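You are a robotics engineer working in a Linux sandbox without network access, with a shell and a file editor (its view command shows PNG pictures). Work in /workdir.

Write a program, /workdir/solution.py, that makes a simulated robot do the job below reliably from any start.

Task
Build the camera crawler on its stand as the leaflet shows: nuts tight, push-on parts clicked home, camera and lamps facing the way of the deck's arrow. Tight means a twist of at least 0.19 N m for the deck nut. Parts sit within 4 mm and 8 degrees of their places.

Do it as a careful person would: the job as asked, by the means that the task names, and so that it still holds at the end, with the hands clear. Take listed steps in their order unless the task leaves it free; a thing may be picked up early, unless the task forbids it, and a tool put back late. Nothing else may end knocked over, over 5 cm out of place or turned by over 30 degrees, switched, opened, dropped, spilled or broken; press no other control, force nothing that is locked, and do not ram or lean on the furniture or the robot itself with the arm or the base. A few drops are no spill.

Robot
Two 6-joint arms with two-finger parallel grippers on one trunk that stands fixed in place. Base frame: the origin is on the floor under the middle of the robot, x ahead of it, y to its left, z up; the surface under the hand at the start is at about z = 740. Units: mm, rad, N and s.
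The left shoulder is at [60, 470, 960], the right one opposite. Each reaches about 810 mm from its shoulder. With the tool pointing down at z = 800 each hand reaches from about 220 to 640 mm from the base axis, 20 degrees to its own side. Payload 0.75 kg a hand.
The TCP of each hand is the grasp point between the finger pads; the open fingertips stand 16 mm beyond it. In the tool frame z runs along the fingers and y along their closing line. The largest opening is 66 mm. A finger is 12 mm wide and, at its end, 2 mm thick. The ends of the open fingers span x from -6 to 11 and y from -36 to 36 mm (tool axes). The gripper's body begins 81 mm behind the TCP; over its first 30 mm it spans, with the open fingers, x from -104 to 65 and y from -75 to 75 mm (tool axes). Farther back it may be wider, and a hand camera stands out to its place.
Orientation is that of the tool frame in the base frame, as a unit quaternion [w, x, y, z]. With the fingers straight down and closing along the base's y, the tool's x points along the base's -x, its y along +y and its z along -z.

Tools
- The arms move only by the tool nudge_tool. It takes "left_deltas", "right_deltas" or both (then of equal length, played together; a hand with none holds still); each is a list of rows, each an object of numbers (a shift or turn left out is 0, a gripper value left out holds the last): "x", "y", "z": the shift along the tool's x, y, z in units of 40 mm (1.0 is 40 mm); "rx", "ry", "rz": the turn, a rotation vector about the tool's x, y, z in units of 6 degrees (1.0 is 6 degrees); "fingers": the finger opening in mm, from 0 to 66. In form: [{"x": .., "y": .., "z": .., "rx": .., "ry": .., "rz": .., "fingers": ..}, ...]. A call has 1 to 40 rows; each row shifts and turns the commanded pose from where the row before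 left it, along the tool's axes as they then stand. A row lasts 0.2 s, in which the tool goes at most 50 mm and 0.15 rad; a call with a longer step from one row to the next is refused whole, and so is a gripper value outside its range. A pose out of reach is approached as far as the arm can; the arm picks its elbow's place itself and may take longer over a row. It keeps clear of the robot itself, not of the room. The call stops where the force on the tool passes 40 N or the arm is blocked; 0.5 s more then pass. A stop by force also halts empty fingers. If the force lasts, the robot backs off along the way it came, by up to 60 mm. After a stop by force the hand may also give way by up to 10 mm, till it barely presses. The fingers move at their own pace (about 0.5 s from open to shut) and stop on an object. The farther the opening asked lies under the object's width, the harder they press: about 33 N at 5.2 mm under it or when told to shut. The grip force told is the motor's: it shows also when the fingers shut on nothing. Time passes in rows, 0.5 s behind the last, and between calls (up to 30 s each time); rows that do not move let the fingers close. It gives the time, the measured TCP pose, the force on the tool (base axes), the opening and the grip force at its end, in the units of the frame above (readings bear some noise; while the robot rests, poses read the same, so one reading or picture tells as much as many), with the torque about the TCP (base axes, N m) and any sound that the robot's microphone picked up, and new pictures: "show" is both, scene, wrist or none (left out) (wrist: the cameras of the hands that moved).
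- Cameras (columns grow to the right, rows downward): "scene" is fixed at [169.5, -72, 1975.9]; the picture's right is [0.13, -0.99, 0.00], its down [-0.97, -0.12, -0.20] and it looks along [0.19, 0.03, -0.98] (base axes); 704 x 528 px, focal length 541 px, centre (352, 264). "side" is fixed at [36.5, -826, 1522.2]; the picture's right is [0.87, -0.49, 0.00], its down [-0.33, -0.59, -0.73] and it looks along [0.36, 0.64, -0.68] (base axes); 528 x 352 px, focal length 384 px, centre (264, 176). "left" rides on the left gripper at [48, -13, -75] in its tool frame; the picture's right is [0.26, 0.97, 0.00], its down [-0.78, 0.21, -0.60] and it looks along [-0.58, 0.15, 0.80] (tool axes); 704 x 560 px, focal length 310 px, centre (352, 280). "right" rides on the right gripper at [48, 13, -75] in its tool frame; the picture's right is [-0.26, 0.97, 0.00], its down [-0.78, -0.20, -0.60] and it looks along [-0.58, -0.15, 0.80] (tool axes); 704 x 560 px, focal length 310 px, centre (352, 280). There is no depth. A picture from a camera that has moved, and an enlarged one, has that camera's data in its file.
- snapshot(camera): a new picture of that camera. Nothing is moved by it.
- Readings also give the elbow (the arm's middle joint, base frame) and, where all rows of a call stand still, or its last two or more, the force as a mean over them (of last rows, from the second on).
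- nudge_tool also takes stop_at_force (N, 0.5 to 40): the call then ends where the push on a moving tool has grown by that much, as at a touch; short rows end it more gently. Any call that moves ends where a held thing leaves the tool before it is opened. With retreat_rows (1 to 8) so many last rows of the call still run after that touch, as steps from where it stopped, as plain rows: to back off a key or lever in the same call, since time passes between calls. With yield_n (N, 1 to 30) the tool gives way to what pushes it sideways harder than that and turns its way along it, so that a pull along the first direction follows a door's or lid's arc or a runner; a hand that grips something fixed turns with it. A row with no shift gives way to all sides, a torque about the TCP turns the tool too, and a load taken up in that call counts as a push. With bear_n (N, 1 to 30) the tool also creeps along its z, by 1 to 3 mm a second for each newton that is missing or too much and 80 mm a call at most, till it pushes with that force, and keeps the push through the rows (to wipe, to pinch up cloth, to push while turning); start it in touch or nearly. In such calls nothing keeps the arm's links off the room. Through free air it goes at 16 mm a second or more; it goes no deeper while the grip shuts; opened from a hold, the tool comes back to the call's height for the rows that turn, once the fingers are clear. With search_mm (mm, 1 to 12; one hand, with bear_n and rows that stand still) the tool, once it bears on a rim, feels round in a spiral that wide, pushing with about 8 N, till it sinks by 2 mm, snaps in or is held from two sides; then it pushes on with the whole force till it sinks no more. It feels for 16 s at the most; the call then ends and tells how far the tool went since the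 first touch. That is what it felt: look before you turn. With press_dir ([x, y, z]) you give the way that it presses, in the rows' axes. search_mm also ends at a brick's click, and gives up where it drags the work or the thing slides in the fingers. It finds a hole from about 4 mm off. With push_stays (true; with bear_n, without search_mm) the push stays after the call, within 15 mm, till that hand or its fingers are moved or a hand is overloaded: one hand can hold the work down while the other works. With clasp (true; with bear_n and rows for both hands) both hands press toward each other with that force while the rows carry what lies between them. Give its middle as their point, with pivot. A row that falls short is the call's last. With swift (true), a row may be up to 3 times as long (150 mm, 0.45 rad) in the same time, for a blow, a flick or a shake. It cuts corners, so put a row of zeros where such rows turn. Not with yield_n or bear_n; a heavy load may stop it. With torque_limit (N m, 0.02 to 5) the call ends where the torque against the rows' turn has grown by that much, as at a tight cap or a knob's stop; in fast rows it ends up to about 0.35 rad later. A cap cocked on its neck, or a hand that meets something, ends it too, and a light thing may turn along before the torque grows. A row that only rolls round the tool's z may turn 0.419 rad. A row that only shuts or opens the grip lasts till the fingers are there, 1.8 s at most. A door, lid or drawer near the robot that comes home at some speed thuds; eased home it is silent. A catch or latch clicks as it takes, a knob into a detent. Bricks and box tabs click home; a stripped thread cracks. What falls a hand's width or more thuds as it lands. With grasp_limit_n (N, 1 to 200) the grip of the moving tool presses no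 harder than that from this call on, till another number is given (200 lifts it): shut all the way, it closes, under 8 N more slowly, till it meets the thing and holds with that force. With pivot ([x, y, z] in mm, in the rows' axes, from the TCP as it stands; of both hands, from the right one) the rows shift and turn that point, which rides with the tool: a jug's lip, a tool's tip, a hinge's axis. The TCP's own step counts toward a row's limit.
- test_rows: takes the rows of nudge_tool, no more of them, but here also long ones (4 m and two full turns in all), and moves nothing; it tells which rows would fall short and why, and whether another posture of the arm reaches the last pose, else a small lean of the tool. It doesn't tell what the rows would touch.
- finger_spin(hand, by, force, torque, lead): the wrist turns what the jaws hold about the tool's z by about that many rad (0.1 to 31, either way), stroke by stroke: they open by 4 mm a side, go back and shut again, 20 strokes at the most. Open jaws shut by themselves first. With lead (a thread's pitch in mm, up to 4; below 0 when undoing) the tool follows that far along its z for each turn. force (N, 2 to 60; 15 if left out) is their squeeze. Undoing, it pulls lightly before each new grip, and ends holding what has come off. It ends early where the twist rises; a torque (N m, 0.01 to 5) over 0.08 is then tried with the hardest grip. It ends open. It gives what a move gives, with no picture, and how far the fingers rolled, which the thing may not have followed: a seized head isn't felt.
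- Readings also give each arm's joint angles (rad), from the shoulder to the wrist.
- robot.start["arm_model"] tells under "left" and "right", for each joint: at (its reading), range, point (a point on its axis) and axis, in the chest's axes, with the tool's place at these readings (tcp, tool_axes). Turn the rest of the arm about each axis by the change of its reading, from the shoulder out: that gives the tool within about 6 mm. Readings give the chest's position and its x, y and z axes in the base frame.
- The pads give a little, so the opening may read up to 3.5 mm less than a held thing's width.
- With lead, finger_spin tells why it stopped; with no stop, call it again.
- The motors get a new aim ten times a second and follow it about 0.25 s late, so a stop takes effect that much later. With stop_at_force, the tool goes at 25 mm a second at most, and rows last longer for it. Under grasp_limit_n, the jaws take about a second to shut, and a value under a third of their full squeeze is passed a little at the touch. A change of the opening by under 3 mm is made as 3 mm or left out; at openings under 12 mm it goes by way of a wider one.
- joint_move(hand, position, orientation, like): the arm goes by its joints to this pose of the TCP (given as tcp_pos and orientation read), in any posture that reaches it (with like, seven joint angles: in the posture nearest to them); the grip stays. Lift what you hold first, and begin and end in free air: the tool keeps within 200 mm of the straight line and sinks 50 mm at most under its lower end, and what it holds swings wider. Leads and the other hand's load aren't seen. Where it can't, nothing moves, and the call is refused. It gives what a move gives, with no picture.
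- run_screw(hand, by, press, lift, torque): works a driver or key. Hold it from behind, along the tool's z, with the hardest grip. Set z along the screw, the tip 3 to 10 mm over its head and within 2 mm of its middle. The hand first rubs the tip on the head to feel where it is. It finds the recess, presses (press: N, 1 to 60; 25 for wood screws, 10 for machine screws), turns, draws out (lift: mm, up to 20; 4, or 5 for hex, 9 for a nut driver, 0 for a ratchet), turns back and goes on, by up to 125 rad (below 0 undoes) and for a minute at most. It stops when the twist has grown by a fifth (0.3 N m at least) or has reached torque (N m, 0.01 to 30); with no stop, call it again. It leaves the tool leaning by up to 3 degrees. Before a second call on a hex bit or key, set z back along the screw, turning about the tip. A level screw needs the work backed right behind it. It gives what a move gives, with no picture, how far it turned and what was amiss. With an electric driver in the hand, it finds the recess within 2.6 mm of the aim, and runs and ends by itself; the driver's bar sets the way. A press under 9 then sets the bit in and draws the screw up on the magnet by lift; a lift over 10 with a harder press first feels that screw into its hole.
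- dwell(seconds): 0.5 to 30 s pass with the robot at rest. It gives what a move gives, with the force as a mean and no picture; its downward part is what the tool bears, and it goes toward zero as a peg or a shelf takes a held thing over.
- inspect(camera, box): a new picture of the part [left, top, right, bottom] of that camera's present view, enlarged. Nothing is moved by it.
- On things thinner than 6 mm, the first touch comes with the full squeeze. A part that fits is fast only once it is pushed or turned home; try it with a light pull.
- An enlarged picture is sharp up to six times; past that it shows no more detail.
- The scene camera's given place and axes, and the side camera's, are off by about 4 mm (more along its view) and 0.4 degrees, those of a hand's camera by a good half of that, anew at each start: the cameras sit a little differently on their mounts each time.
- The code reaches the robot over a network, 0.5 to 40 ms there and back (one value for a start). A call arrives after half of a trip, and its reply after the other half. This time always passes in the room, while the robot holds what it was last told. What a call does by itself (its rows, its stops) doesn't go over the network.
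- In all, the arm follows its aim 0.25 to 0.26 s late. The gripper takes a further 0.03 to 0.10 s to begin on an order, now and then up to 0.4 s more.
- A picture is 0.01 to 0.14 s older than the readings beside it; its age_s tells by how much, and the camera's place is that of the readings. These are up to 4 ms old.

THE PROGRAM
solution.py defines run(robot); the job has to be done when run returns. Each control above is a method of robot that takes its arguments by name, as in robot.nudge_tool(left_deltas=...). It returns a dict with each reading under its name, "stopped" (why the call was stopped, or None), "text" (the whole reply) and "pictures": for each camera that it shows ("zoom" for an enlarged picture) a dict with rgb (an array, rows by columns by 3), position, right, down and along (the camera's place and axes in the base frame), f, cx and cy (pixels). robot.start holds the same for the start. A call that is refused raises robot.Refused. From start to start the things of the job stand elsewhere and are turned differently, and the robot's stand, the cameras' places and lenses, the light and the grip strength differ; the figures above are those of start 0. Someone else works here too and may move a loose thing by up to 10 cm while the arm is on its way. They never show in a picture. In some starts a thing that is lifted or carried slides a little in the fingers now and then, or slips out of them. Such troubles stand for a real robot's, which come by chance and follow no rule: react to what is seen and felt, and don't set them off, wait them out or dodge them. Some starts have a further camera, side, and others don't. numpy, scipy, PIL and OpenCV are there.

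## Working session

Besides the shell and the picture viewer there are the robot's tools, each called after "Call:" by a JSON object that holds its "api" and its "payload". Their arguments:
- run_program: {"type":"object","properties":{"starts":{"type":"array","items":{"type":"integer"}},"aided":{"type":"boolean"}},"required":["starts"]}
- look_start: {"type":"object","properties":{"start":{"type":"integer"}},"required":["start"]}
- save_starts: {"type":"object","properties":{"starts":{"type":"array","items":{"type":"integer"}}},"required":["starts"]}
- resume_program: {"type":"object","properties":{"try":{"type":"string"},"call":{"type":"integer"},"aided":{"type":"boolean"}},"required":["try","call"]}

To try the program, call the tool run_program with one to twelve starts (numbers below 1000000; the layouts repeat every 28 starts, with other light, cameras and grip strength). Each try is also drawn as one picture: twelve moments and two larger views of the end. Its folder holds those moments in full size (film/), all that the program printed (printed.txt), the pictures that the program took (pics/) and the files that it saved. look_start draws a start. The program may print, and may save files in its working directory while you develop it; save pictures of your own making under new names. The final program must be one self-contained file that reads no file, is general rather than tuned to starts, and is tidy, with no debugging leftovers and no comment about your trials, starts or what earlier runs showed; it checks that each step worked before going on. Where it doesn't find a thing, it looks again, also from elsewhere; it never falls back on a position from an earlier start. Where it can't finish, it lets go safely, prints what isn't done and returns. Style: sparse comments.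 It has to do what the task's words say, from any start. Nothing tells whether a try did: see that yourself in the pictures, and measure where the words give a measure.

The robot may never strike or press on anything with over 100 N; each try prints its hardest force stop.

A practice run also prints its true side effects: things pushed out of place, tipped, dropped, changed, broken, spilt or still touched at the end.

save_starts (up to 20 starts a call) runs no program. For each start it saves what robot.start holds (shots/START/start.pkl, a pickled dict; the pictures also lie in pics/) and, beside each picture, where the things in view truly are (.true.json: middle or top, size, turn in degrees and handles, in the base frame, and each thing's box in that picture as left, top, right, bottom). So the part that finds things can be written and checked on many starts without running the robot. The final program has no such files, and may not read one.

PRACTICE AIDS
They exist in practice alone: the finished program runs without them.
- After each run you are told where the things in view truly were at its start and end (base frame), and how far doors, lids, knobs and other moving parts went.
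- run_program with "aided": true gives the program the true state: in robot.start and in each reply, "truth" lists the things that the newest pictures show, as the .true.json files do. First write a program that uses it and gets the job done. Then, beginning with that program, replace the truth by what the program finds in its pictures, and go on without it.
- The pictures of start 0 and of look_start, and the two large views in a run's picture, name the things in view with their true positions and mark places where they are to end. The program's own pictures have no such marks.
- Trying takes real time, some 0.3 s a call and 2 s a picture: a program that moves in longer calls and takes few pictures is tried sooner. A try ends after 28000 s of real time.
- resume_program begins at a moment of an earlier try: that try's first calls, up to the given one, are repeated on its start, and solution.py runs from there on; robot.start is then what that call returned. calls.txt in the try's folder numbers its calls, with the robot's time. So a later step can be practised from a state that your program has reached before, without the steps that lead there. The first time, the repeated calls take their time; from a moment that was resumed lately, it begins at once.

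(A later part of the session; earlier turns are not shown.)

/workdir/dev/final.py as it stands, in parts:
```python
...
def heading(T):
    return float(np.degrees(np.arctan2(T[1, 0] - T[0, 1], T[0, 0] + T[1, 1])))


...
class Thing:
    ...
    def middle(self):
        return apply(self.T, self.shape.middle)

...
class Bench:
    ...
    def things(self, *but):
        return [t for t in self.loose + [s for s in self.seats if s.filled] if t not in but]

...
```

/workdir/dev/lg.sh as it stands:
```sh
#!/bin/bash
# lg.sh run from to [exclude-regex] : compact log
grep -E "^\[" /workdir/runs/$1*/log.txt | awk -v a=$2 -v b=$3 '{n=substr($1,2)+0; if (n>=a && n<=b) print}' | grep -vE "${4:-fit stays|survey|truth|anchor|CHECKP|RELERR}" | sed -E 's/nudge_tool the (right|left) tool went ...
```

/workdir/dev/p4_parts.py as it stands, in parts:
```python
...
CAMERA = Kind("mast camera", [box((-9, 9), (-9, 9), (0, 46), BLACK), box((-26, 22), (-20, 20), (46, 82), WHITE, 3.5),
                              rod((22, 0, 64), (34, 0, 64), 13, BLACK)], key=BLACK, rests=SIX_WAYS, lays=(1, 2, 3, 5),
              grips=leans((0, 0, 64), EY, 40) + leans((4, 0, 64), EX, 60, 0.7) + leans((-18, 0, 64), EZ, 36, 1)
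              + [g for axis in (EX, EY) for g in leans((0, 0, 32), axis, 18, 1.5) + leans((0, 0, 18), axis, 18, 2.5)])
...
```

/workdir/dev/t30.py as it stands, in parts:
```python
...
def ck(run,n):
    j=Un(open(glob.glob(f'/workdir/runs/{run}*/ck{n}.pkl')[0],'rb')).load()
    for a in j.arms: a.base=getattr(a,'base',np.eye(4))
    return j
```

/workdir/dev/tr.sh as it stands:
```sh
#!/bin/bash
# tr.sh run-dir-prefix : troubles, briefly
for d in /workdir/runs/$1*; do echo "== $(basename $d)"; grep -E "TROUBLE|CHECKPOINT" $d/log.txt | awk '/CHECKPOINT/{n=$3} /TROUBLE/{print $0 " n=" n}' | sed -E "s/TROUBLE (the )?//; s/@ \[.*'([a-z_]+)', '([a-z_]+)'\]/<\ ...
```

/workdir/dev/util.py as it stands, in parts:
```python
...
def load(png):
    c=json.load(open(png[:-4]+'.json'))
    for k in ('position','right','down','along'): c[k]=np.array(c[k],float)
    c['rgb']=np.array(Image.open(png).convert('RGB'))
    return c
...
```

Call:
{"api": "run_program", "payload": {"starts": [2044,2045,2046,2047,2048,2049,2050]}}

```text
start 2044: the program ran to its end; ended at 2635 s after 1476 calls; force stops 1, the hardest at 40 N; side effects: none; picture: runs/064_start2044/film.png
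truly, at the start (base frame, mm): work stand middle [512.0, -15.0, 768.0], turned -118.0 degrees; crawler chassis middle [436.0, 473.0, 776.0], turned 159.0 degrees; drive wheel unit middle [479.0, -251.0, 787.0], turned -90.0 degrees; drive wheel unit middle [479.0, -339.0, 787.0], turned -90.0 degrees; drive wheel unit middle [361.0, -71.0, 768.0], turned -97.0 degrees; drive wheel unit middle [652.0, -465.0, 769.0], turned -70.0 degrees; battery pack middle [492.0, 161.0, 760.0], turned 112.0 degrees; crawler bumper middle [296.0, -490.0, 757.0], turned -171.0 degrees; crawler bumper middle [404.0, -541.0, 750.0], turned 56.0 degrees; crawler deck middle [541.0, 292.0, 766.0], turned 2.0 degrees; roll bar middle [467.0, -413.0, 799.0], turned 0.0 degrees; roll bar middle [467.0, -459.0, 799.0], turned 0.0 degrees; radio receiver middle [313.0, 339.0, 761.0], turned 157.0 degrees; mast camera middle [479.0, -162.0, 760.0], turned 3.0 degrees; deck nut middle [317.0, -165.0, 752.0], turned 86.0 degrees; deck nut middle [695.0, -302.0, 752.0], turned -116.0 degrees
truly, at the end (base frame, mm): work stand middle [345.0, -25.0, 768.0], turned -47.0 degrees; crawler chassis middle [344.0, -25.0, 816.0], turned 132.0 degrees; drive wheel unit middle [427.0, -55.0, 810.0], turned 133.0 degrees; drive wheel unit middle [322.0, 60.0, 810.0], turned 132.0 degrees; drive wheel unit middle [367.0, -110.0, 810.0], turned -48.0 degrees; drive wheel unit middle [262.0, 5.0, 810.0], turned -48.0 degrees; battery pack middle [345.0, -25.0, 813.0], turned 133.0 degrees; crawler bumper middle [420.0, -108.0, 806.0], turned -48.0 degrees; crawler bumper middle [268.0, 58.0, 806.0], turned 132.0 degrees; crawler deck middle [344.0, -25.0, 841.0], turned -48.0 degrees; roll bar middle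 [373.0, 2.0, 883.0], turned 132.0 degrees; roll bar middle [314.0, -52.0, 883.0], turned 132.0 degrees; radio receiver middle [288.0, 36.0, 846.0], turned 132.0 degrees; mast camera middle [347.0, -28.0, 875.0], turned -47.0 degrees; deck nut middle [378.0, -62.0, 846.0], turned 49.0 degrees; deck nut middle [311.0, 12.0, 846.0], turned -83.0 degrees
rss 524 done 19 calls 1476 real 2325 cpu 426 filled 19

start 2045: the program ran to its end; ended at 2858 s after 1665 calls; force stops 0; side effects: none; picture: runs/064_start2045/film.png
truly, at the start (base frame, mm): work stand middle [453.0, 37.0, 768.0], turned -178.0 degrees; crawler chassis middle [398.0, 450.0, 779.0], turned -162.0 degrees; drive wheel unit middle [581.0, -318.0, 787.0], turned -23.0 degrees; drive wheel unit middle [479.0, -289.0, 787.0], turned -90.0 degrees; drive wheel unit middle [569.0, -201.0, 787.0], turned -90.0 degrees; drive wheel unit middle [425.0, -494.0, 768.0], turned 2.0 degrees; battery pack middle [376.0, 254.0, 762.0], turned -86.0 degrees; crawler bumper middle [295.0, -328.0, 759.0], turned 173.0 degrees; crawler bumper middle [520.0, -510.0, 750.0], turned 147.0 degrees; crawler deck middle [506.0, 239.0, 765.0], turned 122.0 degrees; roll bar middle [467.0, -363.0, 799.0], turned 0.0 degrees; roll bar middle [467.0, -409.0, 799.0], turned 0.0 degrees; radio receiver middle [316.0, 310.0, 761.0], turned 84.0 degrees; mast camera middle [624.0, -434.0, 769.0], turned -50.0 degrees; deck nut middle [546.0, -73.0, 752.0], turned 67.0 degrees; deck nut middle [359.0, -110.0, 752.0], turned -58.0 degrees
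truly, at the end (base frame, mm): work stand middle [359.0, -47.0, 768.0], turned 169.0 degrees; crawler chassis middle [359.0, -47.0, 816.0], turned -12.0 degrees; drive wheel unit middle [444.0, -23.0, 810.0], turned 168.0 degrees; drive wheel unit middle [292.0, 9.0, 810.0], turned 168.0 degrees; drive wheel unit middle [274.0, -71.0, 810.0], turned -12.0 degrees; drive wheel unit middle [427.0, -103.0, 810.0], turned -12.0 degrees; battery pack middle [360.0, -47.0, 813.0], turned 168.0 degrees; crawler bumper middle [470.0, -71.0, 806.0], turned 168.0 degrees; crawler bumper middle [249.0, -24.0, 806.0], turned 168.0 degrees; crawler deck middle [360.0, -48.0, 841.0], turned 169.0 degrees; roll bar middle [368.0, -9.0, 883.0], turned -12.0 degrees; roll bar middle [352.0, -87.0, 883.0], turned -11.0 degrees; radio receiver middle [441.0, -64.0, 846.0], turned -11.0 degrees; mast camera middle [356.0, -47.0, 875.0], turned 168.0 degrees; deck nut middle [408.0, -57.0, 846.0], turned 48.0 degrees; deck nut middle [310.0, -37.0, 846.0], turned -74.0 degrees
rss 484 done 19 calls 1665 real 2443 cpu 301 filled 19

start 2046: the program ran to its end; ended at 3199 s after 1814 calls; force stops 0; side effects: none; picture: runs/064_start2046/film.png
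truly, at the start (base frame, mm): work stand middle [579.0, 162.0, 768.0], turned 95.0 degrees; crawler chassis middle [483.0, 593.0, 778.0], turned -91.0 degrees; drive wheel unit middle [498.0, -45.0, 772.0], turned 140.0 degrees; drive wheel unit middle [529.0, -189.0, 787.0], turned -90.0 degrees; drive wheel unit middle [619.0, -101.0, 787.0], turned -90.0 degrees; drive wheel unit middle [619.0, -189.0, 787.0], turned -90.0 degrees; battery pack middle [417.0, 373.0, 762.0], turned -91.0 degrees; crawler bumper middle [371.0, -222.0, 759.0], turned -54.0 degrees; crawler bumper middle [337.0, -391.0, 750.0], turned -173.0 degrees; crawler deck middle [554.0, 371.0, 769.0], turned -1.0 degrees; roll bar middle [517.0, -263.0, 799.0], turned 0.0 degrees; roll bar middle [517.0, -309.0, 799.0], turned 0.0 degrees; radio receiver middle [363.0, 18.0, 752.0], turned 15.0 degrees; mast camera middle [681.0, -370.0, 760.0], turned -32.0 degrees; deck nut middle [419.0, -310.0, 761.0], turned -21.0 degrees; deck nut middle [431.0, -417.0, 752.0], turned -81.0 degrees
truly, at the end (base frame, mm): work stand middle [377.0, 69.0, 768.0], turned 82.0 degrees; crawler chassis middle [377.0, 69.0, 816.0], turned 82.0 degrees; drive wheel unit middle [325.0, -2.0, 810.0], turned -98.0 degrees; drive wheel unit middle [406.0, -14.0, 810.0], turned 82.0 degrees; drive wheel unit middle [347.0, 152.0, 810.0], turned -98.0 degrees; drive wheel unit middle [427.0, 141.0, 810.0], turned 82.0 degrees; battery pack middle [377.0, 69.0, 813.0], turned -98.0 degrees; crawler bumper middle [361.0, -42.0, 806.0], turned -98.0 degrees; crawler bumper middle [392.0, 181.0, 806.0], turned 82.0 degrees; crawler deck middle [377.0, 69.0, 841.0], turned 82.0 degrees; roll bar middle [417.0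, 63.0, 883.0], turned 82.0 degrees; roll bar middle [338.0, 74.0, 883.0], turned 82.0 degrees; radio receiver middle [366.0, -14.0, 846.0], turned 82.0 degrees; mast camera middle [378.0, 72.0, 875.0], turned 82.0 degrees; deck nut middle [370.0, 20.0, 846.0], turned 37.0 degrees; deck nut middle [383.0, 119.0, 846.0], turned -132.0 degrees
rss 417 done 19 calls 1814 real 2632 cpu 403 filled 19

start 2047: the program ran to its end; ended at 2531 s after 1404 calls; force stops 0; side effects: none; picture: runs/064_start2047/film.png
truly, at the start (base frame, mm): work stand middle [535.0, 34.0, 768.0], turned -121.0 degrees; crawler chassis middle [522.0, 577.0, 777.0], turned 6.0 degrees; drive wheel unit middle [384.0, 62.0, 768.0], turned -149.0 degrees; drive wheel unit middle [479.0, -239.0, 787.0], turned -90.0 degrees; drive wheel unit middle [569.0, -151.0, 787.0], turned -90.0 degrees; drive wheel unit middle [569.0, -239.0, 787.0], turned -90.0 degrees; battery pack middle [405.0, 467.0, 762.0], turned 28.0 degrees; crawler bumper middle [405.0, -447.0, 750.0], turned -37.0 degrees; crawler bumper middle [294.0, -327.0, 759.0], turned -176.0 degrees; crawler deck middle [545.0, 357.0, 769.0], turned 0.0 degrees; roll bar middle [467.0, -313.0, 799.0], turned 0.0 degrees; roll bar middle [467.0, -359.0, 799.0], turned 0.0 degrees; radio receiver middle [329.0, 470.0, 761.0], turned 49.0 degrees; mast camera middle [598.0, -396.0, 760.0], turned 11.0 degrees; deck nut middle [266.0, -222.0, 752.0], turned 30.0 degrees; deck nut middle [415.0, -101.0, 752.0], turned -91.0 degrees
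truly, at the end (base frame, mm): work stand middle [347.0, 22.0, 768.0], turned -37.0 degrees; crawler chassis middle [348.0, 22.0, 816.0], turned -38.0 degrees; drive wheel unit middle [311.0, 101.0, 810.0], turned 142.0 degrees; drive wheel unit middle [434.0, 7.0, 810.0], turned 142.0 degrees; drive wheel unit middle [384.0, -58.0, 810.0], turned -37.0 degrees; drive wheel unit middle [261.0, 37.0, 810.0], turned -38.0 degrees; crawler bumper middle [437.0, -48.0, 806.0], turned -38.0 degrees; crawler bumper middle [258.0, 91.0, 806.0], turned -37.0 degrees; crawler deck middle [347.0, 22.0, 841.0], turned 142.0 degrees; roll bar middle [372.0, 53.0, 883.0], turned 142.0 degrees; roll bar middle [323.0, -10.0, 883.0], turned 143.0 degrees; radio receiver middle [413.0, -29.0, 846.0], turned 142.0 degrees; mast camera middle [344.0, 24.0, 875.0], turned 141.0 degrees; deck nut middle [387.0, -9.0, 846.0], turned 51.0 degrees; deck nut middle [308.0, 52.0, 846.0], turned 68.0 degrees; head lamp middle [301.0, 96.0, 852.0], turned 142.0 degrees
rss 454 done 19 calls 1404 real 2134 cpu 328 filled 19

start 2048: the program ran to its end; ended at 2754 s after 1493 calls; force stops 0; side effects: none; picture: runs/064_start2048/film.png
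truly, at the start (base frame, mm): work stand middle [521.0, 22.0, 768.0], turned -90.0 degrees; crawler chassis middle [502.0, 465.0, 777.0], turned 170.0 degrees; drive wheel unit middle [366.0, -119.0, 768.0], turned -163.0 degrees; drive wheel unit middle [528.0, -285.0, 787.0], turned -91.0 degrees; drive wheel unit middle [619.0, -199.0, 787.0], turned -91.0 degrees; drive wheel unit middle [618.0, -287.0, 787.0], turned -91.0 degrees; battery pack middle [410.0, 216.0, 762.0], turned 84.0 degrees; crawler bumper middle [783.0, -473.0, 750.0], turned -118.0 degrees; crawler bumper middle [340.0, -366.0, 759.0], turned -96.0 degrees; crawler deck middle [555.0, 243.0, 769.0], turned -2.0 degrees; roll bar middle [514.0, -359.0, 799.0], turned -1.0 degrees; roll bar middle [514.0, -405.0, 799.0], turned -1.0 degrees; radio receiver middle [419.0, 133.0, 752.0], turned -83.0 degrees; mast camera middle [584.0, -488.0, 760.0], turned -139.0 degrees; deck nut middle [401.0, -11.0, 752.0], turned -12.0 degrees; deck nut middle [377.0, -280.0, 761.0], turned -55.0 degrees
truly, at the end (base frame, mm): work stand middle [397.0, -9.0, 768.0], turned -125.0 degrees; crawler chassis middle [396.0, -9.0, 816.0], turned -125.0 degrees; drive wheel unit middle [474.0, 31.0, 810.0], turned 54.0 degrees; drive wheel unit middle [385.0, -97.0, 810.0], turned 55.0 degrees; drive wheel unit middle [408.0, 78.0, 810.0], turned -125.0 degrees; drive wheel unit middle [318.0, -49.0, 810.0], turned -125.0 degrees; battery pack middle [396.0, -9.0, 813.0], turned 55.0 degrees; crawler bumper middle [461.0, 84.0, 806.0], turned -124.0 degrees; crawler bumper middle [331.0, -102.0, 806.0], turned -125.0 degrees; crawler deck middle [396.0, -9.0, 841.0], turned 55.0 degrees; roll bar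 middle [363.0, 14.0, 883.0], turned 56.0 degrees; roll bar middle [429.0, -31.0, 883.0], turned 56.0 degrees; radio receiver middle [349.0, -77.0, 846.0], turned 55.0 degrees; mast camera middle [398.0, -5.0, 875.0], turned 56.0 degrees; deck nut middle [425.0, 32.0, 846.0], turned 13.0 degrees; deck nut middle [368.0, -50.0, 846.0], turned -110.0 degrees
rss 696 done 19 calls 1493 real 2278 cpu 378 filled 19

start 2049: the program ran to its end; ended at 2716 s after 1502 calls; force stops 0; side effects: none; picture: runs/064_start2049/film.png
truly, at the start (base frame, mm): work stand middle [520.0, 20.0, 768.0], turned -90.0 degrees; crawler chassis middle [462.0, 469.0, 776.0], turned -1.0 degrees; drive wheel unit middle [515.0, -137.0, 768.0], turned 93.0 degrees; drive wheel unit middle [529.0, -289.0, 787.0], turned -90.0 degrees; drive wheel unit middle [623.0, -40.0, 768.0], turned 7.0 degrees; drive wheel unit middle [619.0, -289.0, 787.0], turned -90.0 degrees; battery pack middle [426.0, 244.0, 762.0], turned -91.0 degrees; crawler bumper middle [304.0, -408.0, 750.0], turned 173.0 degrees; crawler bumper middle [413.0, -530.0, 750.0], turned 79.0 degrees; crawler deck middle [563.0, 241.0, 769.0], turned -1.0 degrees; roll bar middle [517.0, -363.0, 799.0], turned 0.0 degrees; roll bar middle [517.0, -409.0, 799.0], turned 0.0 degrees; radio receiver middle [305.0, 410.0, 752.0], turned -174.0 degrees; mast camera middle [674.0, -404.0, 760.0], turned 110.0 degrees; deck nut middle [418.0, -15.0, 752.0], turned -63.0 degrees; deck nut middle [409.0, 45.0, 752.0], turned -128.0 degrees
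truly, at the end (base frame, mm): work stand middle [375.0, 40.0, 768.0], turned -83.0 degrees; crawler chassis middle [375.0, 40.0, 816.0], turned -83.0 degrees; drive wheel unit middle [344.0, -43.0, 810.0], turned -83.0 degrees; drive wheel unit middle [425.0, -32.0, 810.0], turned 97.0 degrees; drive wheel unit middle [405.0, 122.0, 810.0], turned 98.0 degrees; drive wheel unit middle [325.0, 111.0, 810.0], turned -83.0 degrees; battery pack middle [375.0, 40.0, 813.0], turned -83.0 degrees; crawler bumper middle [360.0, 151.0, 806.0], turned 97.0 degrees; crawler bumper middle [389.0, -72.0, 806.0], turned 98.0 degrees; crawler deck middle [374.0, 39.0, 841.0], turned 97.0 degrees; roll bar middle [414.0, 44.0, 883.0], turned 97.0 degrees; roll bar middle [335.0, 34.0, 883.0], turned 97.0 degrees; radio receiver middle [385.0, -43.0, 846.0], turned -83.0 degrees; mast camera middle [374.0, 43.0, 875.0], turned 97.0 degrees; deck nut middle [368.0, 89.0, 846.0], turned -67.0 degrees; deck nut middle [381.0, -10.0, 846.0], turned 168.0 degrees
rss 435 done 19 calls 1502 real 2267 cpu 340 filled 19

start 2050: the program ran to its end; ended at 2316 s after 1296 calls; force stops 0; side effects: none; picture: runs/064_start2050/film.png
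truly, at the start (base frame, mm): work stand middle [513.0, 52.0, 768.0], turned 171.0 degrees; crawler chassis middle [539.0, 455.0, 779.0], turned -6.0 degrees; drive wheel unit middle [466.0, -120.0, 768.0], turned -145.0 degrees; drive wheel unit middle [529.0, -289.0, 787.0], turned -90.0 degrees; drive wheel unit middle [336.0, -213.0, 772.0], turned 90.0 degrees; drive wheel unit middle [690.0, -437.0, 770.0], turned 26.0 degrees; battery pack middle [405.0, 285.0, 762.0], turned -97.0 degrees; crawler bumper middle [549.0, -517.0, 750.0], turned -125.0 degrees; crawler bumper middle [345.0, -533.0, 750.0], turned 172.0 degrees; crawler deck middle [541.0, 268.0, 769.0], turned -7.0 degrees; roll bar middle [517.0, -363.0, 799.0], turned 0.0 degrees; roll bar middle [517.0, -409.0, 799.0], turned 0.0 degrees; radio receiver middle [354.0, 389.0, 761.0], turned -89.0 degrees; mast camera middle [485.0, -205.0, 769.0], turned -6.0 degrees; deck nut middle [315.0, -293.0, 752.0], turned -170.0 degrees; deck nut middle [336.0, -369.0, 761.0], turned 133.0 degrees
truly, at the end (base frame, mm): work stand middle [407.0, -55.0, 768.0], turned 176.0 degrees; crawler chassis middle [407.0, -56.0, 816.0], turned 177.0 degrees; drive wheel unit middle [326.0, -92.0, 810.0], turned -3.0 degrees; drive wheel unit middle [331.0, -10.0, 810.0], turned 177.0 degrees; drive wheel unit middle [483.0, -101.0, 810.0], turned -3.0 degrees; drive wheel unit middle [487.0, -20.0, 810.0], turned 177.0 degrees; battery pack middle [406.0, -56.0, 813.0], turned -3.0 degrees; crawler bumper middle [294.0, -49.0, 806.0], turned -4.0 degrees; crawler bumper middle [519.0, -63.0, 806.0], turned -4.0 degrees; crawler deck middle [408.0, -56.0, 841.0], turned -3.0 degrees; roll bar middle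 [405.0, -96.0, 883.0], turned -4.0 degrees; roll bar middle [410.0, -17.0, 883.0], turned -3.0 degrees; radio receiver middle [325.0, -51.0, 846.0], turned 175.0 degrees; mast camera middle [412.0, -56.0, 875.0], turned -3.0 degrees; deck nut middle [357.0, -53.0, 846.0], turned -173.0 degrees; deck nut middle [457.0, -59.0, 846.0], turned 115.0 degrees
rss 438 done 19 calls 1296 real 1995 cpu 259 filled 19
```

```bash
cd /workdir/dev; bash tr.sh 064 | cut -c1-220
```

```text
== 064_start2044
[716] deck nut is not where it was <take.approach>  n=10;[949] right arm was stopped: the force on the tool passed its limit at 40 N (the readings are from after the s;[992] right arm was stopped: the held thing left the
== 064_start2045
[334] right arm was stopped: the held thing left the tool <follow.send>  n=3;[406] right arm was stopped: the held thing left the tool <follow.send>  n=4;[861] deck nut has swung in the fingers <insert.aim_at>  n=10;[119
== 064_start2046
[283] right arm was stopped: the held thing left the tool <follow.send>  n=0;[1297] grip missed <take.pinch>  n=13;[1577] antenna is not held as it was meant to be <aim_at.check_hold>  n=16;
== 064_start2047

== 064_start2048
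[70] receiver is not where it was <take.approach>  n=0;[289] lamp can't be got at <take.approach>  n=0;
== 064_start2049
[309] hand met something <lay.lower>  n=0;
== 064_start2050
```

View /workdir/runs/064_start2044/film.png

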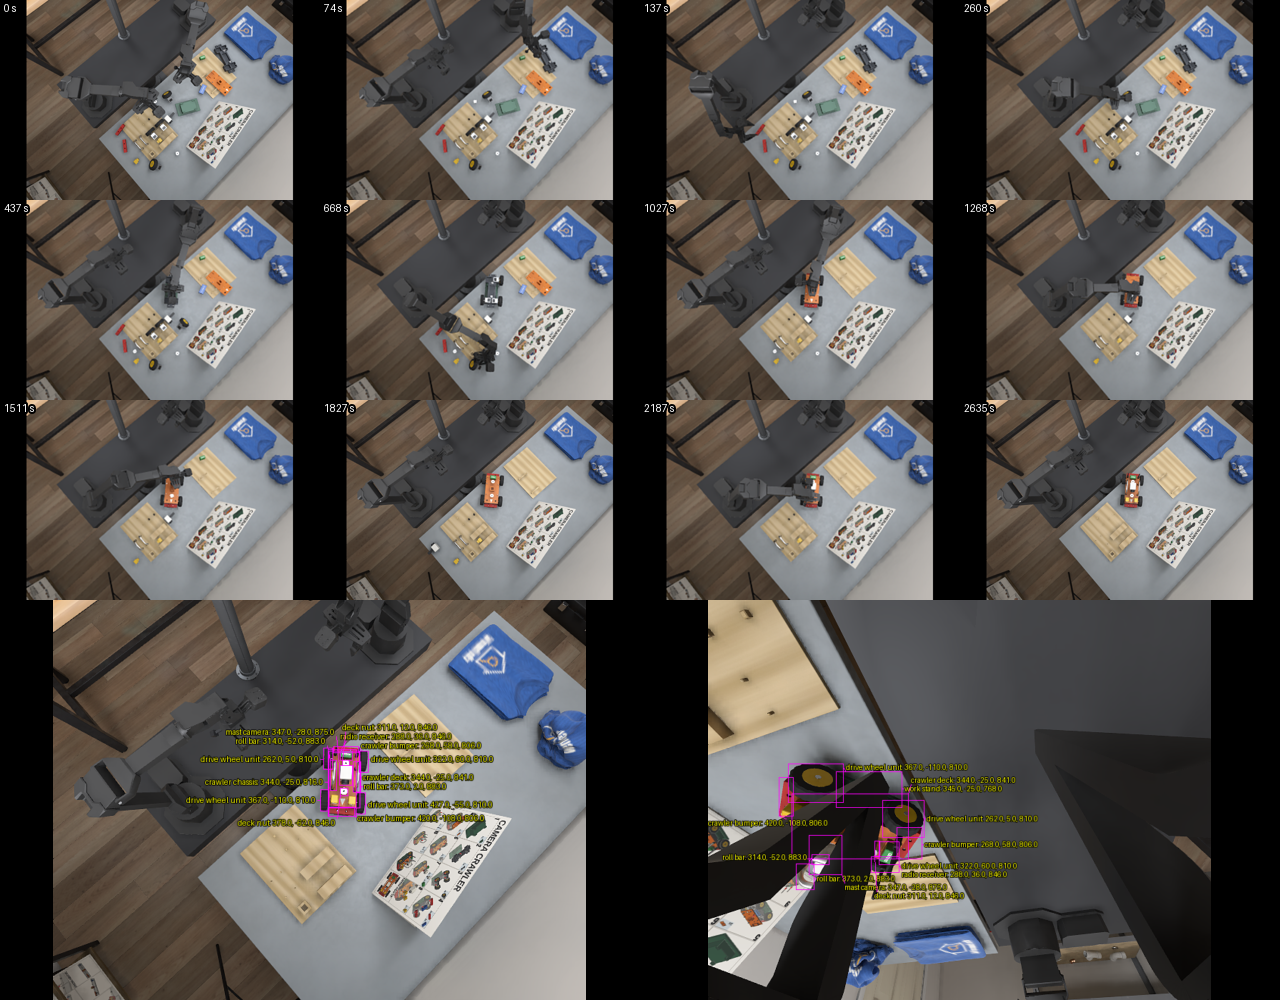

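```bash
cd /workdir/runs; for s in 2044 2045 2046; do echo == $s; grep -h 'TROUBLE' 064_start$s/log.txt | cut -c1-200; done; cd ../dev; bash lg.sh 064_start2044 925 1000 'reach|nudge' 200 | head -70
```

```text
== 2044
[716] TROUBLE the deck nut is not where it was @ ['advance', 'fit_next', 'take', 'approach'] 
[949] TROUBLE the right arm was stopped: stopped in row 4 (right hand): the force on the tool passed its limit at 40 N (the readings are from after the stop); the commanded pose is now the measured on
[992] TROUBLE the right arm was stopped: stopped in row 5 (right hand): the held thing left the tool; the commanded pose is now the measured one @ ['advance', 'fit_next', 'lay', 'travel', 'follow', 's
[1050] TROUBLE the left arm was stopped: stopped in row 5 (left hand): the held thing left the tool; the commanded pose is now the measured one @ ['advance', 'fit_next', 'take', 'line', 'follow', 'sen
== 2045
[334] TROUBLE the right arm was stopped: stopped in row 5 (right hand): the held thing left the tool; the commanded pose is now the measured one @ ['advance', 'fit_next', 'take', 'line', 'follow', 'se
[406] TROUBLE the right arm was stopped: stopped in row 5 (right hand): the held thing left the tool; the commanded pose is now the measured one @ ['advance', 'fit_next', 'take', 'line', 'follow', 'se
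[861] TROUBLE the deck nut has swung in the fingers @ ['advance', 'fit_next', 'insert', 'aim_at'] 
[1193] TROUBLE the mast camera has swung in the fingers @ ['advance', 'fit_next', 'insert', 'aim_at'] 
== 2046
[283] TROUBLE the right arm was stopped: stopped in row 5 (right hand): the held thing left the tool; the commanded pose is now the measured one @ ['advance', 'place_stand', 'lay_out', 'put_aside', 't
[1297] TROUBLE the grip missed @ ['advance', 'fit_next', 'take', 'pinch'] 
[1577] TROUBLE the antenna is not held as it was meant to be @ ['advance', 'fit_next', 'insert', 'aim_at', 'check_hold'] 
[932] CHECKPOINT 12 clock 1766.5 real 1705 cpu 316
[934] look mast camera 0.68 108 [2.3 -0.2 -0.1 0.1 -0.1 -0.2] at [364.3 -535.2 759.9] 
[941] pinch 59.10 60 [-0.1 -0.1 -0.9 -0.1 -0.1 -0.3]
[944] held mast camera 0.43 129 [-0.5 -0.1 -0.5 0. -0.4 -0.] at [367.5 -535.2 820.6] 
[945] heldfar mast camera 0.52 114 [0.5 0.2 0.8 0.2 -1.6 0.1] at [367.9 -535.4 819.] 
[945] heldfar mast camera 0.47 126 [-1.6 -0.3 -1.9 -0.1 1. -0.2] at [367.3 -535. 822.4] 
[945] heldfar mast camera 0.52 111 [-1.6 -0.2 -1.9 0. 1. -0.2] at [367.4 -535. 822.3] 
[947] held mast camera 0.42 124 [-0.8 -0.2 -1.4 0. 1.3 -0.2] at [418.9 -574.1 867.6] 
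[948] heldfar mast camera 0.40 91 [-5.8 0.3 -1.6 0.2 7.1 0.2] at [422.3 -575.4 864.1] 
[948] heldfar mast camera 0.41 91 [-4.4 1. -1.1 0.6 5.5 0.6] at [421.5 -574.2 864.7] 
[948] heldfar mast camera 0.47 113 [0.9 0. 0.9 -0.1 -0.9 0.1] at [416.5 -572.5 867.2] 
[949] TROUBLE the right arm was stopped: : the force on the tool passed its limit at 40 N (the readings are from after the stop); the commanded pose is now the measured one 
[951] held mast camera 0.46 124 [0.5 0.1 -3.6 -0.1 4.8 0.1] at [423. -575.3 893.] 
[952] anchor [2.7 -0.9 -5.6 -0.4 -0.9 -0.1] [2. -0. -5. 0. -20. -2.]
[954] held mast camera 0.30 115 [1.6 0.1 0.1 0. -0. 0.1] at [365.5 -531.2 781.4] 
[955] heldfar mast camera 0.51 129 [11.3 0. 7.2 0. -7.5 0.] at [365.4 -530.4 769.5] 
[974] stays deck 0.58 662 [-0.8 0.6 -1.7 -0.1 -0.2 -0.1] at [342.6 -28.5 827.9] 
[974] stays lamp 0.77 81 [-0.1 -0.2 -1.4 -1.6 -0.6 -0.2] at [534.6 -533.2 750.3] [0. -0.5 -0.1 -1.3]
[974] stays lamp 0.50 71 [-0.3 -0. 0.3 -1.7 1.5 0.2] at [541.7 -357.2 764.] [0. -0. -0.7 -0.]
[974] stays mast camera 0.51 194 [0.5 0.6 -0.8 -1.8 0.8 -0.] at [364.8 -534.6 759.] 
[974] stays roll bar 0.78 113 [-0.4 0. 0.2 -0. 0.4 -0.] at [465.4 -417. 749.2] 
[974] stays roll bar 0.59 118 [0.8 1. -0.3 1.3 -0.3 -0.1] at [465.3 -463.4 748.7] 
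[974] stays antenna 0.75 37 [-0.1 0. -0. -0.1 0.3 0.] at [381.1 -291.1 749.] 
[974] stays antenna 0.77 37 [-0.2 0.1 0. 0. 0.3 -0.] at [381.3 -240.9 749.] 
[974] survey [('leaf', [746.0, -10.0, 876.0]), ('part', [443.0, -349.0, 756.0]), ('boar', [432.0, 301.0, 749.0]), ('stan', [343.0, -29.0, 768.0]), ('lamp', [536.0, -551.0, 752.0]), ('lamp', [543.0, -3
[976] base deck 0.56 544 [-0.3 -0.1 -0.6 -0.1 0. -0.2] at [343.1 -29.2 829.2] 
[977] seated deck 0.55 546 [-0.1 0.2 0.4 -0. -0. -0.1]
[980] anyhow mast camera 0.51 168 [0.4 -0. -0.2 0. -0.1 -0.] at [364.7 -535.2 759.7] 
[980] look mast camera 0.51 168 [0.5 -0. -0.2 -0. -0.1 -0.1] at [364.8 -535.2 759.7] 
[987] pinch 59.10 60 [-0.2 0.5 -0.1 0.1 0.1 0.1]
[990] held mast camera 0.47 136 [0.4 -0.3 0.5 -0.1 -0.4 -0.1] at [363.5 -534.9 818.] 
[991] heldfar mast camera 0.48 136 [0.4 -0.3 0.4 -0.1 -0.3 -0.1] at [363.4 -534.8 818.1] 
[991] heldfar mast camera 0.48 135 [0.4 -0.3 0.4 0.1 -0.3 -0.1] at [363.4 -534.8 818.1] 
[991] heldfar mast camera 0.48 136 [0.4 -0.4 0.5 -0.2 -0.4 -0.2] at [363.3 -534.8 818.] 
[992] TROUBLE the right arm was stopped: : the held thing left the tool; the commanded pose is now the measured one 
[997] anchor [-0.1 0.2 -0. -0. -0. 0.] [-2. -14. -9. -1. -0. 2.]
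```

```bash
cd /workdir/runs; sed -n '944,952p' 064_start2044/calls.txt | cut -c1-700; grep -n 'def lay\b' -A42 ../dev/p8_job.py | cut -c1-170; cd ../dev;  bash lg.sh 064_start2044 997 1075 'reach|nudge|stays|survey' 170 | head -50
```

```text
944 1785.7 s inspect
945 1785.8 s inspect
946 1795.2 s nudge_tool
947 1795.3 s inspect
948 1795.4 s inspect
949 1800.4 s nudge_tool
950 1801.9 s nudge_tool
951 1801.9 s inspect
952 1803.0 s joint_move
526:    def lay(self, arm, T):
527-        thing = arm.load
528-        self.travel(arm, raised(arm, T @ inv(arm.hold), 30))
529-        if not arm.holding:
530-            raise Trouble(f"the {thing.kind.name} slipped out")
531-        self.look_in_hand(arm, 3)
532-
533-        def goal(height):
534-            return shift(z=height) @ T @ inv(arm.hold)
535-
536-        try:
537-            self.lower(arm, goal(0), EZ, (18, 8))
538-        except Trouble:
539-            cv2.circle(self.ground, (T[:2, 3] - AREA_LO).astype(int)[::-1].tolist(), 45, 0, -1)
540-            raise
541-        arm.reach(goal(8), 1.5, 2)
542-        arm.line(goal(-0.5), free=False)
543-        self.let_go(arm)
544-        thing.T = T
545-
546-    def drag(self):
547-        """Tow the stand to its station by one of its tabs."""
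548-        stand, tab = self.stand, self.tow[0]
549-        before = stand.T
550-        leg = best_tow(self.arms, Terrain(self.things(stand)), self.stand_way(), tab)
551-        if leg is None:
552-            self.station = self.tow = None
553-            raise Trouble("the stand can't be got at")
554-        arm, grip, path = leg
555-        self.travel(arm, self.over(arm, path[0], 60), WIDEST)
556-        if not self.look(arm, stand):
557-            raise Trouble("the stand is not where it was")
558-        hold, width = inv(before) @ path[0], STAND.widths[grip]
559-        self.pinch(arm, stand, stand.T @ hold, width + 22, width)
560-        with suppress(Trouble):
561-            self.haul(arm, hold, apply(path[-1], PAD)[:2])
562-        arm.bias = arm.sag
563-        arm.line(arm.pose, free=False)
564-        arm.grip(width + 22)
565-        arm.line(frame(25 * way_up(arm.pose)) @ arm.pose)
566-        self.travel(arm, self.over(arm, stand.T @ hold, 60), WIDEST)
567-        if not self.look(arm, stand):
568-            raise Trouble("the stand was lost from view")
[997] anchor [-0.1 0.2 -0. -0. -0. 0.] [-2. -14. -9. -1. -0. 2.]
[1010] base deck 0.56 548 [-0.1 0.2 -0.5 -0.1 0. 0.] at [343. -29.1 829.3] 
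[1011] seated deck 0.55 545 [0. -0. -0.1 -0. -0.1 -0.]
[1013] look mast camera 0.67 199 [-0.1 0.1 -0.3 -0.2 0.2 0.] at [508.1 -620.9 759.7] 
[1023] pinch 17.10 18 [-0.5 0.4 0.7 0.2 0.1 -0.]
[1026] held mast camera 0.78 115 [-1.1 -0.2 0.8 -0.1 0.1 0.1] at [508.7 -621.8 808.5] 
[1028] held mast camera 0.83 116 [0. -0. -0. -0. -0.1 0.] at [529.1 0.8 851.9] 
[1037] CHECKPOINT 12 clock 1933.8 real 1840 cpu 356
[1040] look mast camera 0.81 182 [2.7 -1.7 -0.3 0. 0.1 0.2] at [532.7 -1.7 821.7] 
[1049] pinch 59.10 60 [-0.6 -0.7 1.6 -0.1 0.2 -0.2]
[1050] TROUBLE the left arm was stopped: : the held thing left the tool; the commanded pose is now the measured one 
[1055] anchor [-1.3 1.3 -6.7 0.5 0.4 -0.1] [2. -0. -4. -1. 0. 3.]
[1068] base deck 0.55 546 [0.2 -0.3 -0.4 -0.1 0. 0.] at [343.1 -29.4 829.4] 
[1069] seated deck 0.55 544 [-0.3 -0. -0.1 -0.1 -0. -0.1]
[1071] base deck 0.47 398 [0.2 0.4 -0. -0.1 -0.1 -0.1] at [343.3 -29. 829.8] 
[1072] seated bumper 0.49 148 [0.4 -0.3 -0.3 0.3 -0.7 0.2]
[1072] seated bumper 0.49 147 [0. 0.5 2.3 5.6 -0.9 0.8]
[1072] agreement 0.49 [0.4 -0.3 -0.3 0.3 -0.7 0.2]
[1074] base deck 0.48 391 [-0.3 0.4 -0.4 -0.1 -0. 0.1] at [343. -28.7 829.4] 
[1075] seated bumper 0.57 142 [0.1 -0.5 0.4 -0.8 -0.3 -0.3]
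[1075] CHECKPOINT 12 clock 1992.8 real 1883 cpu 368
```

```bash
cd /workdir/runs/064_start2044; ls pics | awk -F_ '$1>=930 && $1<=1012' | tr '\n' ' '; ls film; grep -n '^\[9[345][0-9]\]' log.txt | grep -v 'fit ' | cut -c1-420; grep -n 'def fit_next' -A62 ../../dev/p8_job.py | cut -c1-170
```

```text
1001_zoom.json 1001_zoom.png 1002_zoom.json 1002_zoom.png 1004_zoom.json 1004_zoom.png 1005_zoom.json 1005_zoom.png 1008_zoom.json 1008_zoom.png 1011_zoom.json 1011_zoom.png 1012_zoom.json 1012_zoom.png 937_zoom.json 937_zoom.png 939_zoom.json 939_zoom.png 940_zoom.json 940_zoom.png 945_zoom.json 945_zoom.png 946_zoom.json 946_zoom.png 952_zoom.json 952_zoom.png 963_zoom.json 963_zoom.png 964_zoom.json 964_zoom.png 966_zoom.json 966_zoom.png 977_zoom.json 977_zoom.png 978_zoom.json 978_zoom.png 980_zoom.json 980_zoom.png 991_zoom.json 991_zoom.png 00_0s.png
01_74s.png
02_137s.png
03_260s.png
04_437s.png
05_668s.png
06_1027s.png
07_1268s.png
08_1511s.png
09_1827s.png
10_2187s.png
11_2635s.png
608:[932] CHECKPOINT 12 clock 1766.5 real 1705 cpu 316
610:[941] pinch 59.10 60 [-0.1 -0.1 -0.9 -0.1 -0.1 -0.3]
619:[949] TEXT nudge_tool stopped in row 4 (right hand): the force on the tool passed its limit at 40 N  CMD=MEAS
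620:[949] TROUBLE the right arm was stopped: stopped in row 4 (right hand): the force on the tool passed its limit at 40 N (the readings are from after the stop); the commanded pose is now the measured one @ ['advance', 'fit_next', 'lay', 'lower', 'line', 'follow', 'send'] 
622:[952] say anchor [ 2.7 -0.9 -5.6 -0.4 -0.9 -0.1] [  2.  -0.  -5.   0. -20.  -2.]
883:    def fit_next(self, kind):
884-        self.look_about([kind])
885-        pairs = self.pairs(kind, self.things())
886-        if not pairs:
887-            return self.look_on_seats(kind)
888-        part, seat, route = min(pairs, key=lambda pair: not self.in_the_way(pair[0], 0))
889-        if cost_of(route) > RELAY and self.unblock(part):
890-            return
891-        route = self.take(part, lambda: self.routes([part], [seat], self.things())[0][0])
892-        if route.relays:
893-            self.lay(route.pick.arm, route.put.part)
894-        else:
895-            self.insert(route.pick.arm, seat, inv(seat.entry) @ route.put.part)
896-
897-    def advance(self):
898-        """Do the next thing that is due."""
899-        if not self.calibrated:
900-            return self.set_up()
901-        self.reserve = RESERVE * (self.station is None or bool(self.tow) or not self.laid_out)
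902-        if self.reserve:
903-            return self.place_stand()
904-        seat = next(s for s in self.seats if not s.done)
905-        waiting = [s for s in self.seats if s.filled and not s.done]
906-        strays = [t for t in self.parts if t.kind is not seat.kind and self.in_the_way(t, 0)]
907-        if waiting:
908-            self.finish(waiting[0])
909-        elif not strays or not self.put_aside(strays[0], self.empty_seats(strays[0].kind)):
910-            self.fit_next(seat.kind)
911-
912-    def place_for(self, arm):
913-        """Where the held thing can be laid down as it is held; best where it came from."""
914-        thing, terrain = arm.load, Terrain(self.things(arm.load))
915-        places = free_places(self.arms, thing.kind, Terrain(self.things(thing) + self.seats), self.ground)
916-        usable = lookup(self.ground, arm.pick.part[:3, 3]) and not self.in_the_way(Thing(thing.kind, arm.pick.part), 0)
917-        back = lookalikes(thing.kind, arm.pick.part) if usable else []
918-        parts = np.concatenate([np.reshape(back, (-1, 4, 4)), (np.reshape(places, (-1, 1, 4, 4)) @ thing.kind.twins).reshape(-1, 4, 4)])
919-        tools = parts @ inv(arm.hold)
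920-        costs = strain(arm, tools, 30) + 3 * (np.arange(len(parts)) >= len(back))
921-        for i in np.argsort(costs)[:np.isfinite(costs).sum()]:
922-            if crowding(terrain, tools[i], arm.width + 8) < 4:
923-                return parts[i]
924-        T = arm.pick.tool @ arm.hold
925-        return shift(z=-terrain.room(apply(T, thing.shape.skin))) @ T
926-
927-    def empty_hands(self):
928-        """Put down what is held and get the hands clear."""
929-        for arm in self.arms:
930-            if arm.load and not arm.holding:
931-                self.loose.remove(arm.load)
932-                arm.load.T, thing, arm.load = arm.pose @ arm.hold, arm.load, None
933-                if self.target and norm((thing.middle - self.target.middle)[:2]) < 20:
934-                    self.target.filled = True
935-            if arm.load:
936-                with suppress(Trouble):
937-                    arm.line(raised(arm, arm.pose, 30))
938-                self.look_in_hand(arm, 6)
939-                self.lay(arm, self.place_for(arm))
940-            elif arm.miss(parked(arm.side)) > 40:
941-                arm.grip(min(arm.width + 8, WIDEST))
942-                with suppress(Trouble):
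943-                    self.withdraw(arm)
944-        self.target = None
945-
```

```bash
cd /workdir/dev; cat t30.py | head -30; cat > t95.py <<'EOF'
from t30 import *
job = ck('064_start2044', 932)
pairs = job.pairs(CAMERA, job.things())
part, seat, route = pairs[0]
print(route._fields if hasattr(route,'_fields') else route)
for o in (route.pick, route.put):
    print(o.arm.side, 'tool', o.tool[:3,3].round(), 'z', o.tool[:3,2].round(2), 'x', o.tool[:3,0].round(2), 'part', o.part[:3,3].round(), o.part[:3,2].round(2), o.cost if hasattr(o,'cost') else '')
print([(t.kind.name, t.middle.round().tolist(), round(heading(t.T))) for t in job.loose])
EOF
python3 t95.py; python3 - <<'EOF'
import json
for n in (945,946,952):
    d=json.load(open(f'/workdir/runs/064_start2044/pics/{n}_zoom.json')); print(n,{k:d[k] for k in d if k in('position','along','camera')})
EOF
```

```text
from lib import *
R=None; src=open('/workdir/dev/dev.py').read(); exec(src[src.index('class Un'):src.index('def trace')])
np.set_printoptions(precision=2, suppress=True, linewidth=200)
def ck(run,n):
    j=Un(open(glob.glob(f'/workdir/runs/{run}*/ck{n}.pkl')[0],'rb')).load()
    for a in j.arms: a.base=getattr(a,'base',np.eye(4))
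    return j
('cost', 'pick', 'put', 'relays')
right tool [ 358. -595.  769.] z [-0.   -0.71 -0.71] x [-0.    0.71 -0.71] part [ 362. -535.  760.] [-0. -1.  0.] 
right tool [ 426. -580.  762.] z [-0.61  0.35 -0.71] x [-0.61  0.35  0.71] part [ 420. -573.  822.] [-0.  0. -1.] 
[('leaflet', [746.0, -10.0, 876.0], 9), ('parts rack', [443.0, -349.0, 756.0], 0), ('board', [432.0, 301.0, 749.0], -3), ('stand', [343.0, -29.0, 768.0], -48), ('lamp', [536.0, -551.0, 752.0], -175), ('lamp', [543.0, -339.0, 763.0], 87), ('mast camera', [358.0, -576.0, 760.0], 180), ('roll bar', [466.0, -417.0, 798.0], 0), ('roll bar', [465.0, -464.0, 798.0], 0), ('antenna', [381.0, -291.0, 793.0], 0), ('antenna', [381.0, -241.0, 793.0], 0)]
945 {'position': [251.0, 64.6, 951.2], 'along': [0.4586, -0.3589, -0.813]}
946 {'position': [251.0, 64.6, 951.2], 'along': [0.4586, -0.3589, -0.813]}
952 {'position': [251.4, 62.9, 939.8], 'along': [0.4553, -0.3611, -0.8138]}
```

```bash
cd /workdir/dev; cat p3_kin.py | head -60; grep -n 'def crowding' -B22 -A16 p7_plan.py | cut -c1-170; grep -n 'def strain' -A22 p7_plan.py | cut -c1-170
```

```text
# ---------------------------------------------------------------- kinematics

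SIDES = {"left": 1, "right": -1}
UPPER, ELBOW_BEND, FOREARM, HAND = 305.85, 0.19595, 300.0, 199.7
LOWEST = np.array([-3.05, -1.81, 0.035, -3.05, -1.83, -3.05])
HIGHEST = np.array([3.05, 1.22, 3.1, 3.05, 2.15, 3.05])


def shoulder(side):
    return np.array([60.0, 470.0 * SIDES[side], 960.0])


def chain(side, q):
    """The tool's pose and each joint's point and axis; all joints count as the right arm's do."""
    R1 = rot(EZ * q[0])
    elbow = shoulder(side) + R1 @ rot(EY * (q[1] + ELBOW_BEND))[:, 2] * UPPER
    R3 = R1 @ rot(EY * (q[1] + q[2]))
    wrist = elbow + R3[:, 2] * FOREARM
    R5 = R3 @ rot(EZ * q[3]) @ rot(EY * q[4])
    points = np.array([shoulder(side), shoulder(side), elbow, wrist, wrist, wrist])
    axes = np.array([EZ, R1[:, 1], R1[:, 1], R3[:, 2], R5[:, 1], R5[:, 2]])
    return frame(wrist + R5[:, 2] * HAND, R5 @ rot(EZ * q[5])), points, axes


def forward(side, q):
    return chain(side, q)[0]


def jacobian(side, q):
    T, points, axes = chain(side, q)
    return np.c_[np.cross(axes, T[:3, 3] - points), axes].T


def inverse(side, T):
    """Joint angles, elbow up and wrist bent down, for one pose or a stack of them; nan out of reach."""
    w = T[..., :3, 3] - HAND * T[..., :3, 2] - shoulder(side)
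    flat, d = np.hypot(w[..., 0], w[..., 1]), np.linalg.norm(w, axis=-1)
    c = (d ** 2 - UPPER ** 2 - FOREARM ** 2) / (2 * UPPER * FOREARM)
    bend = np.arccos(np.where(np.abs(c) < 1, c, np.nan))
    q0 = np.arctan2(w[..., 1], w[..., 0])
    q1 = np.arctan2(flat, w[..., 2]) - np.arctan2(FOREARM * np.sin(bend), UPPER + FOREARM * np.cos(bend)) - ELBOW_BEND
    q2 = bend + ELBOW_BEND
    s0, c0, s, c = np.sin(q0), np.cos(q0), np.sin(q1 + q2), np.cos(q1 + q2)
    back = np.stack([np.stack(r, -1) for r in ((c0 * c, s0 * c, -s), (-s0, c0, 0 * s), (c0 * s, s0 * s, c))], -2)
    W = back @ T[..., :3, :3]
    return np.stack([q0, q1, q2, np.arctan2(W[..., 1, 2], W[..., 0, 2]), np.arccos(np.clip(W[..., 2, 2], -1, 1)),
                     np.arctan2(W[..., 2, 1], -W[..., 2, 0])], -1)


def row_between(A, B):
    step = inv(A) @ B
    return dict(zip(("x", "y", "z", "rx", "ry", "rz"), map(float, np.r_[step[:3, 3] / 40, rotvec(step) / (6 * DEG)])))
63-
64-
65-@lru_cache
66-def finger_points(opening):
67-    points = []
68-    for back in (0, 3, 6, 10, 14, 19, 25, 32, 40, 50, 60, 72, 84, 96):
69-        xs = np.linspace(max(-1.6 - 0.37 * back, -27), min(9 + 0.2 * back, 23) + 10 * (55 < back < 75), 4 + back // 14)
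70-        ys = np.linspace(min(0.09 * back, 5), min(1.6 + 0.47 * back, 28), 2 + back // 25)
71-        points += [(x, s * (opening / 2 + y), 16.5 - back) for x in xs for y in ys for s in BOTH]
72-    return np.array(points)
73-
74-
75-def parked(side):
76-    p = np.array([70, 210.0 * SIDES[side], 1050])
77-    out = p - shoulder(side)
78-    return frame(p, rot(EZ * np.arctan2(out[1], out[0])) @ rot(EY * np.pi))
79-
80-
81-def spread_out(poses, points):
82-    return points @ np.swapaxes(poses[..., :3, :3], -1, -2) + poses[..., None, :3, 3]
83-
84-
85:def crowding(terrain, tools, opening):
86-    """The cost of how near the gripper comes to the terrain in these poses; infinite where it does more than brush it."""
87-    fingers, body = spread_out(tools, finger_points(round(opening))), spread_out(tools, BODY)
88-    least = terrain.room(fingers, 1)
89-    cost = np.where((least > -0.6) & (terrain.room(body, 9) > 4), 6.0 * (least < 1.2), np.inf)
90-    return cost + 2.0 * (terrain.room(fingers, 3) < 1.2) + 0.6 * (terrain.room(fingers, 6) < 1.2) + (terrain.room(body, 18) < 12)
91-
92-
93-def strain(arm, tools, lift=0.0, reserve=0.0):
94-    """The cost of the arm's posture for these poses; infinite where it can't take them, with that reserve
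95-    in the elbow, or can't rise so far from them."""
96-    q = arm.inverse(tools) - arm.offsets
97-    bend, wrist = q[..., 2] - ELBOW_BEND, q[..., 4]
98-    tilt = np.arccos(np.clip(-tools[..., 2, 2], -1, 1))
99-    near_limits = np.maximum([q[..., 1] - 1.15, 0.6 - bend, 0.6 - wrist, wrist - 1.85], 0)
100-    cost = 2.2 * tilt ** 2 + 0.02 * q[..., 5] ** 2 + np.tensordot((900, 30, 25, 25), near_limits ** 2, 1)
101-    able = (q[..., 1] < 1.212 - 0.4 * reserve) & (bend > 0.3 + reserve) & (bend < 2.45) & (wrist > 0.3) & (wrist < 2.05)
93:def strain(arm, tools, lift=0.0, reserve=0.0):
94-    """The cost of the arm's posture for these poses; infinite where it can't take them, with that reserve
95-    in the elbow, or can't rise so far from them."""
96-    q = arm.inverse(tools) - arm.offsets
97-    bend, wrist = q[..., 2] - ELBOW_BEND, q[..., 4]
98-    tilt = np.arccos(np.clip(-tools[..., 2, 2], -1, 1))
99-    near_limits = np.maximum([q[..., 1] - 1.15, 0.6 - bend, 0.6 - wrist, wrist - 1.85], 0)
100-    cost = 2.2 * tilt ** 2 + 0.02 * q[..., 5] ** 2 + np.tensordot((900, 30, 25, 25), near_limits ** 2, 1)
101-    able = (q[..., 1] < 1.212 - 0.4 * reserve) & (bend > 0.3 + reserve) & (bend < 2.45) & (wrist > 0.3) & (wrist < 2.05)
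102-    able &= (np.abs(q[..., 3]) < 2) & (np.abs(q[..., 5]) < 2.92)
103-    able &= np.linalg.norm(tools[..., :2, 3] - HAND * tools[..., :2, 2] - parked(arm.side)[:2, 3] * (1, -1), axis=-1) > 170
104-    if lift:
105-        q = arm.inverse(shift(z=lift) @ tools) - arm.offsets
106-        able &= (q[..., 2] - ELBOW_BEND > 0.22 + reserve) & (q[..., 4] > 0.22) & (q[..., 4] < 2.08) & (np.abs(q[..., 5]) < 3)
107-    return np.where(able, cost, np.inf)
108-
109-
110-def stretch(poses):
111-    """How far across the table the poses lie from the nearer shoulder."""
112-    return np.min([np.linalg.norm(poses[..., :2, 3] - shoulder(side)[:2], axis=-1) for side in SIDES], 0)
113-
114-
115-def raised(arm, T, height):
```

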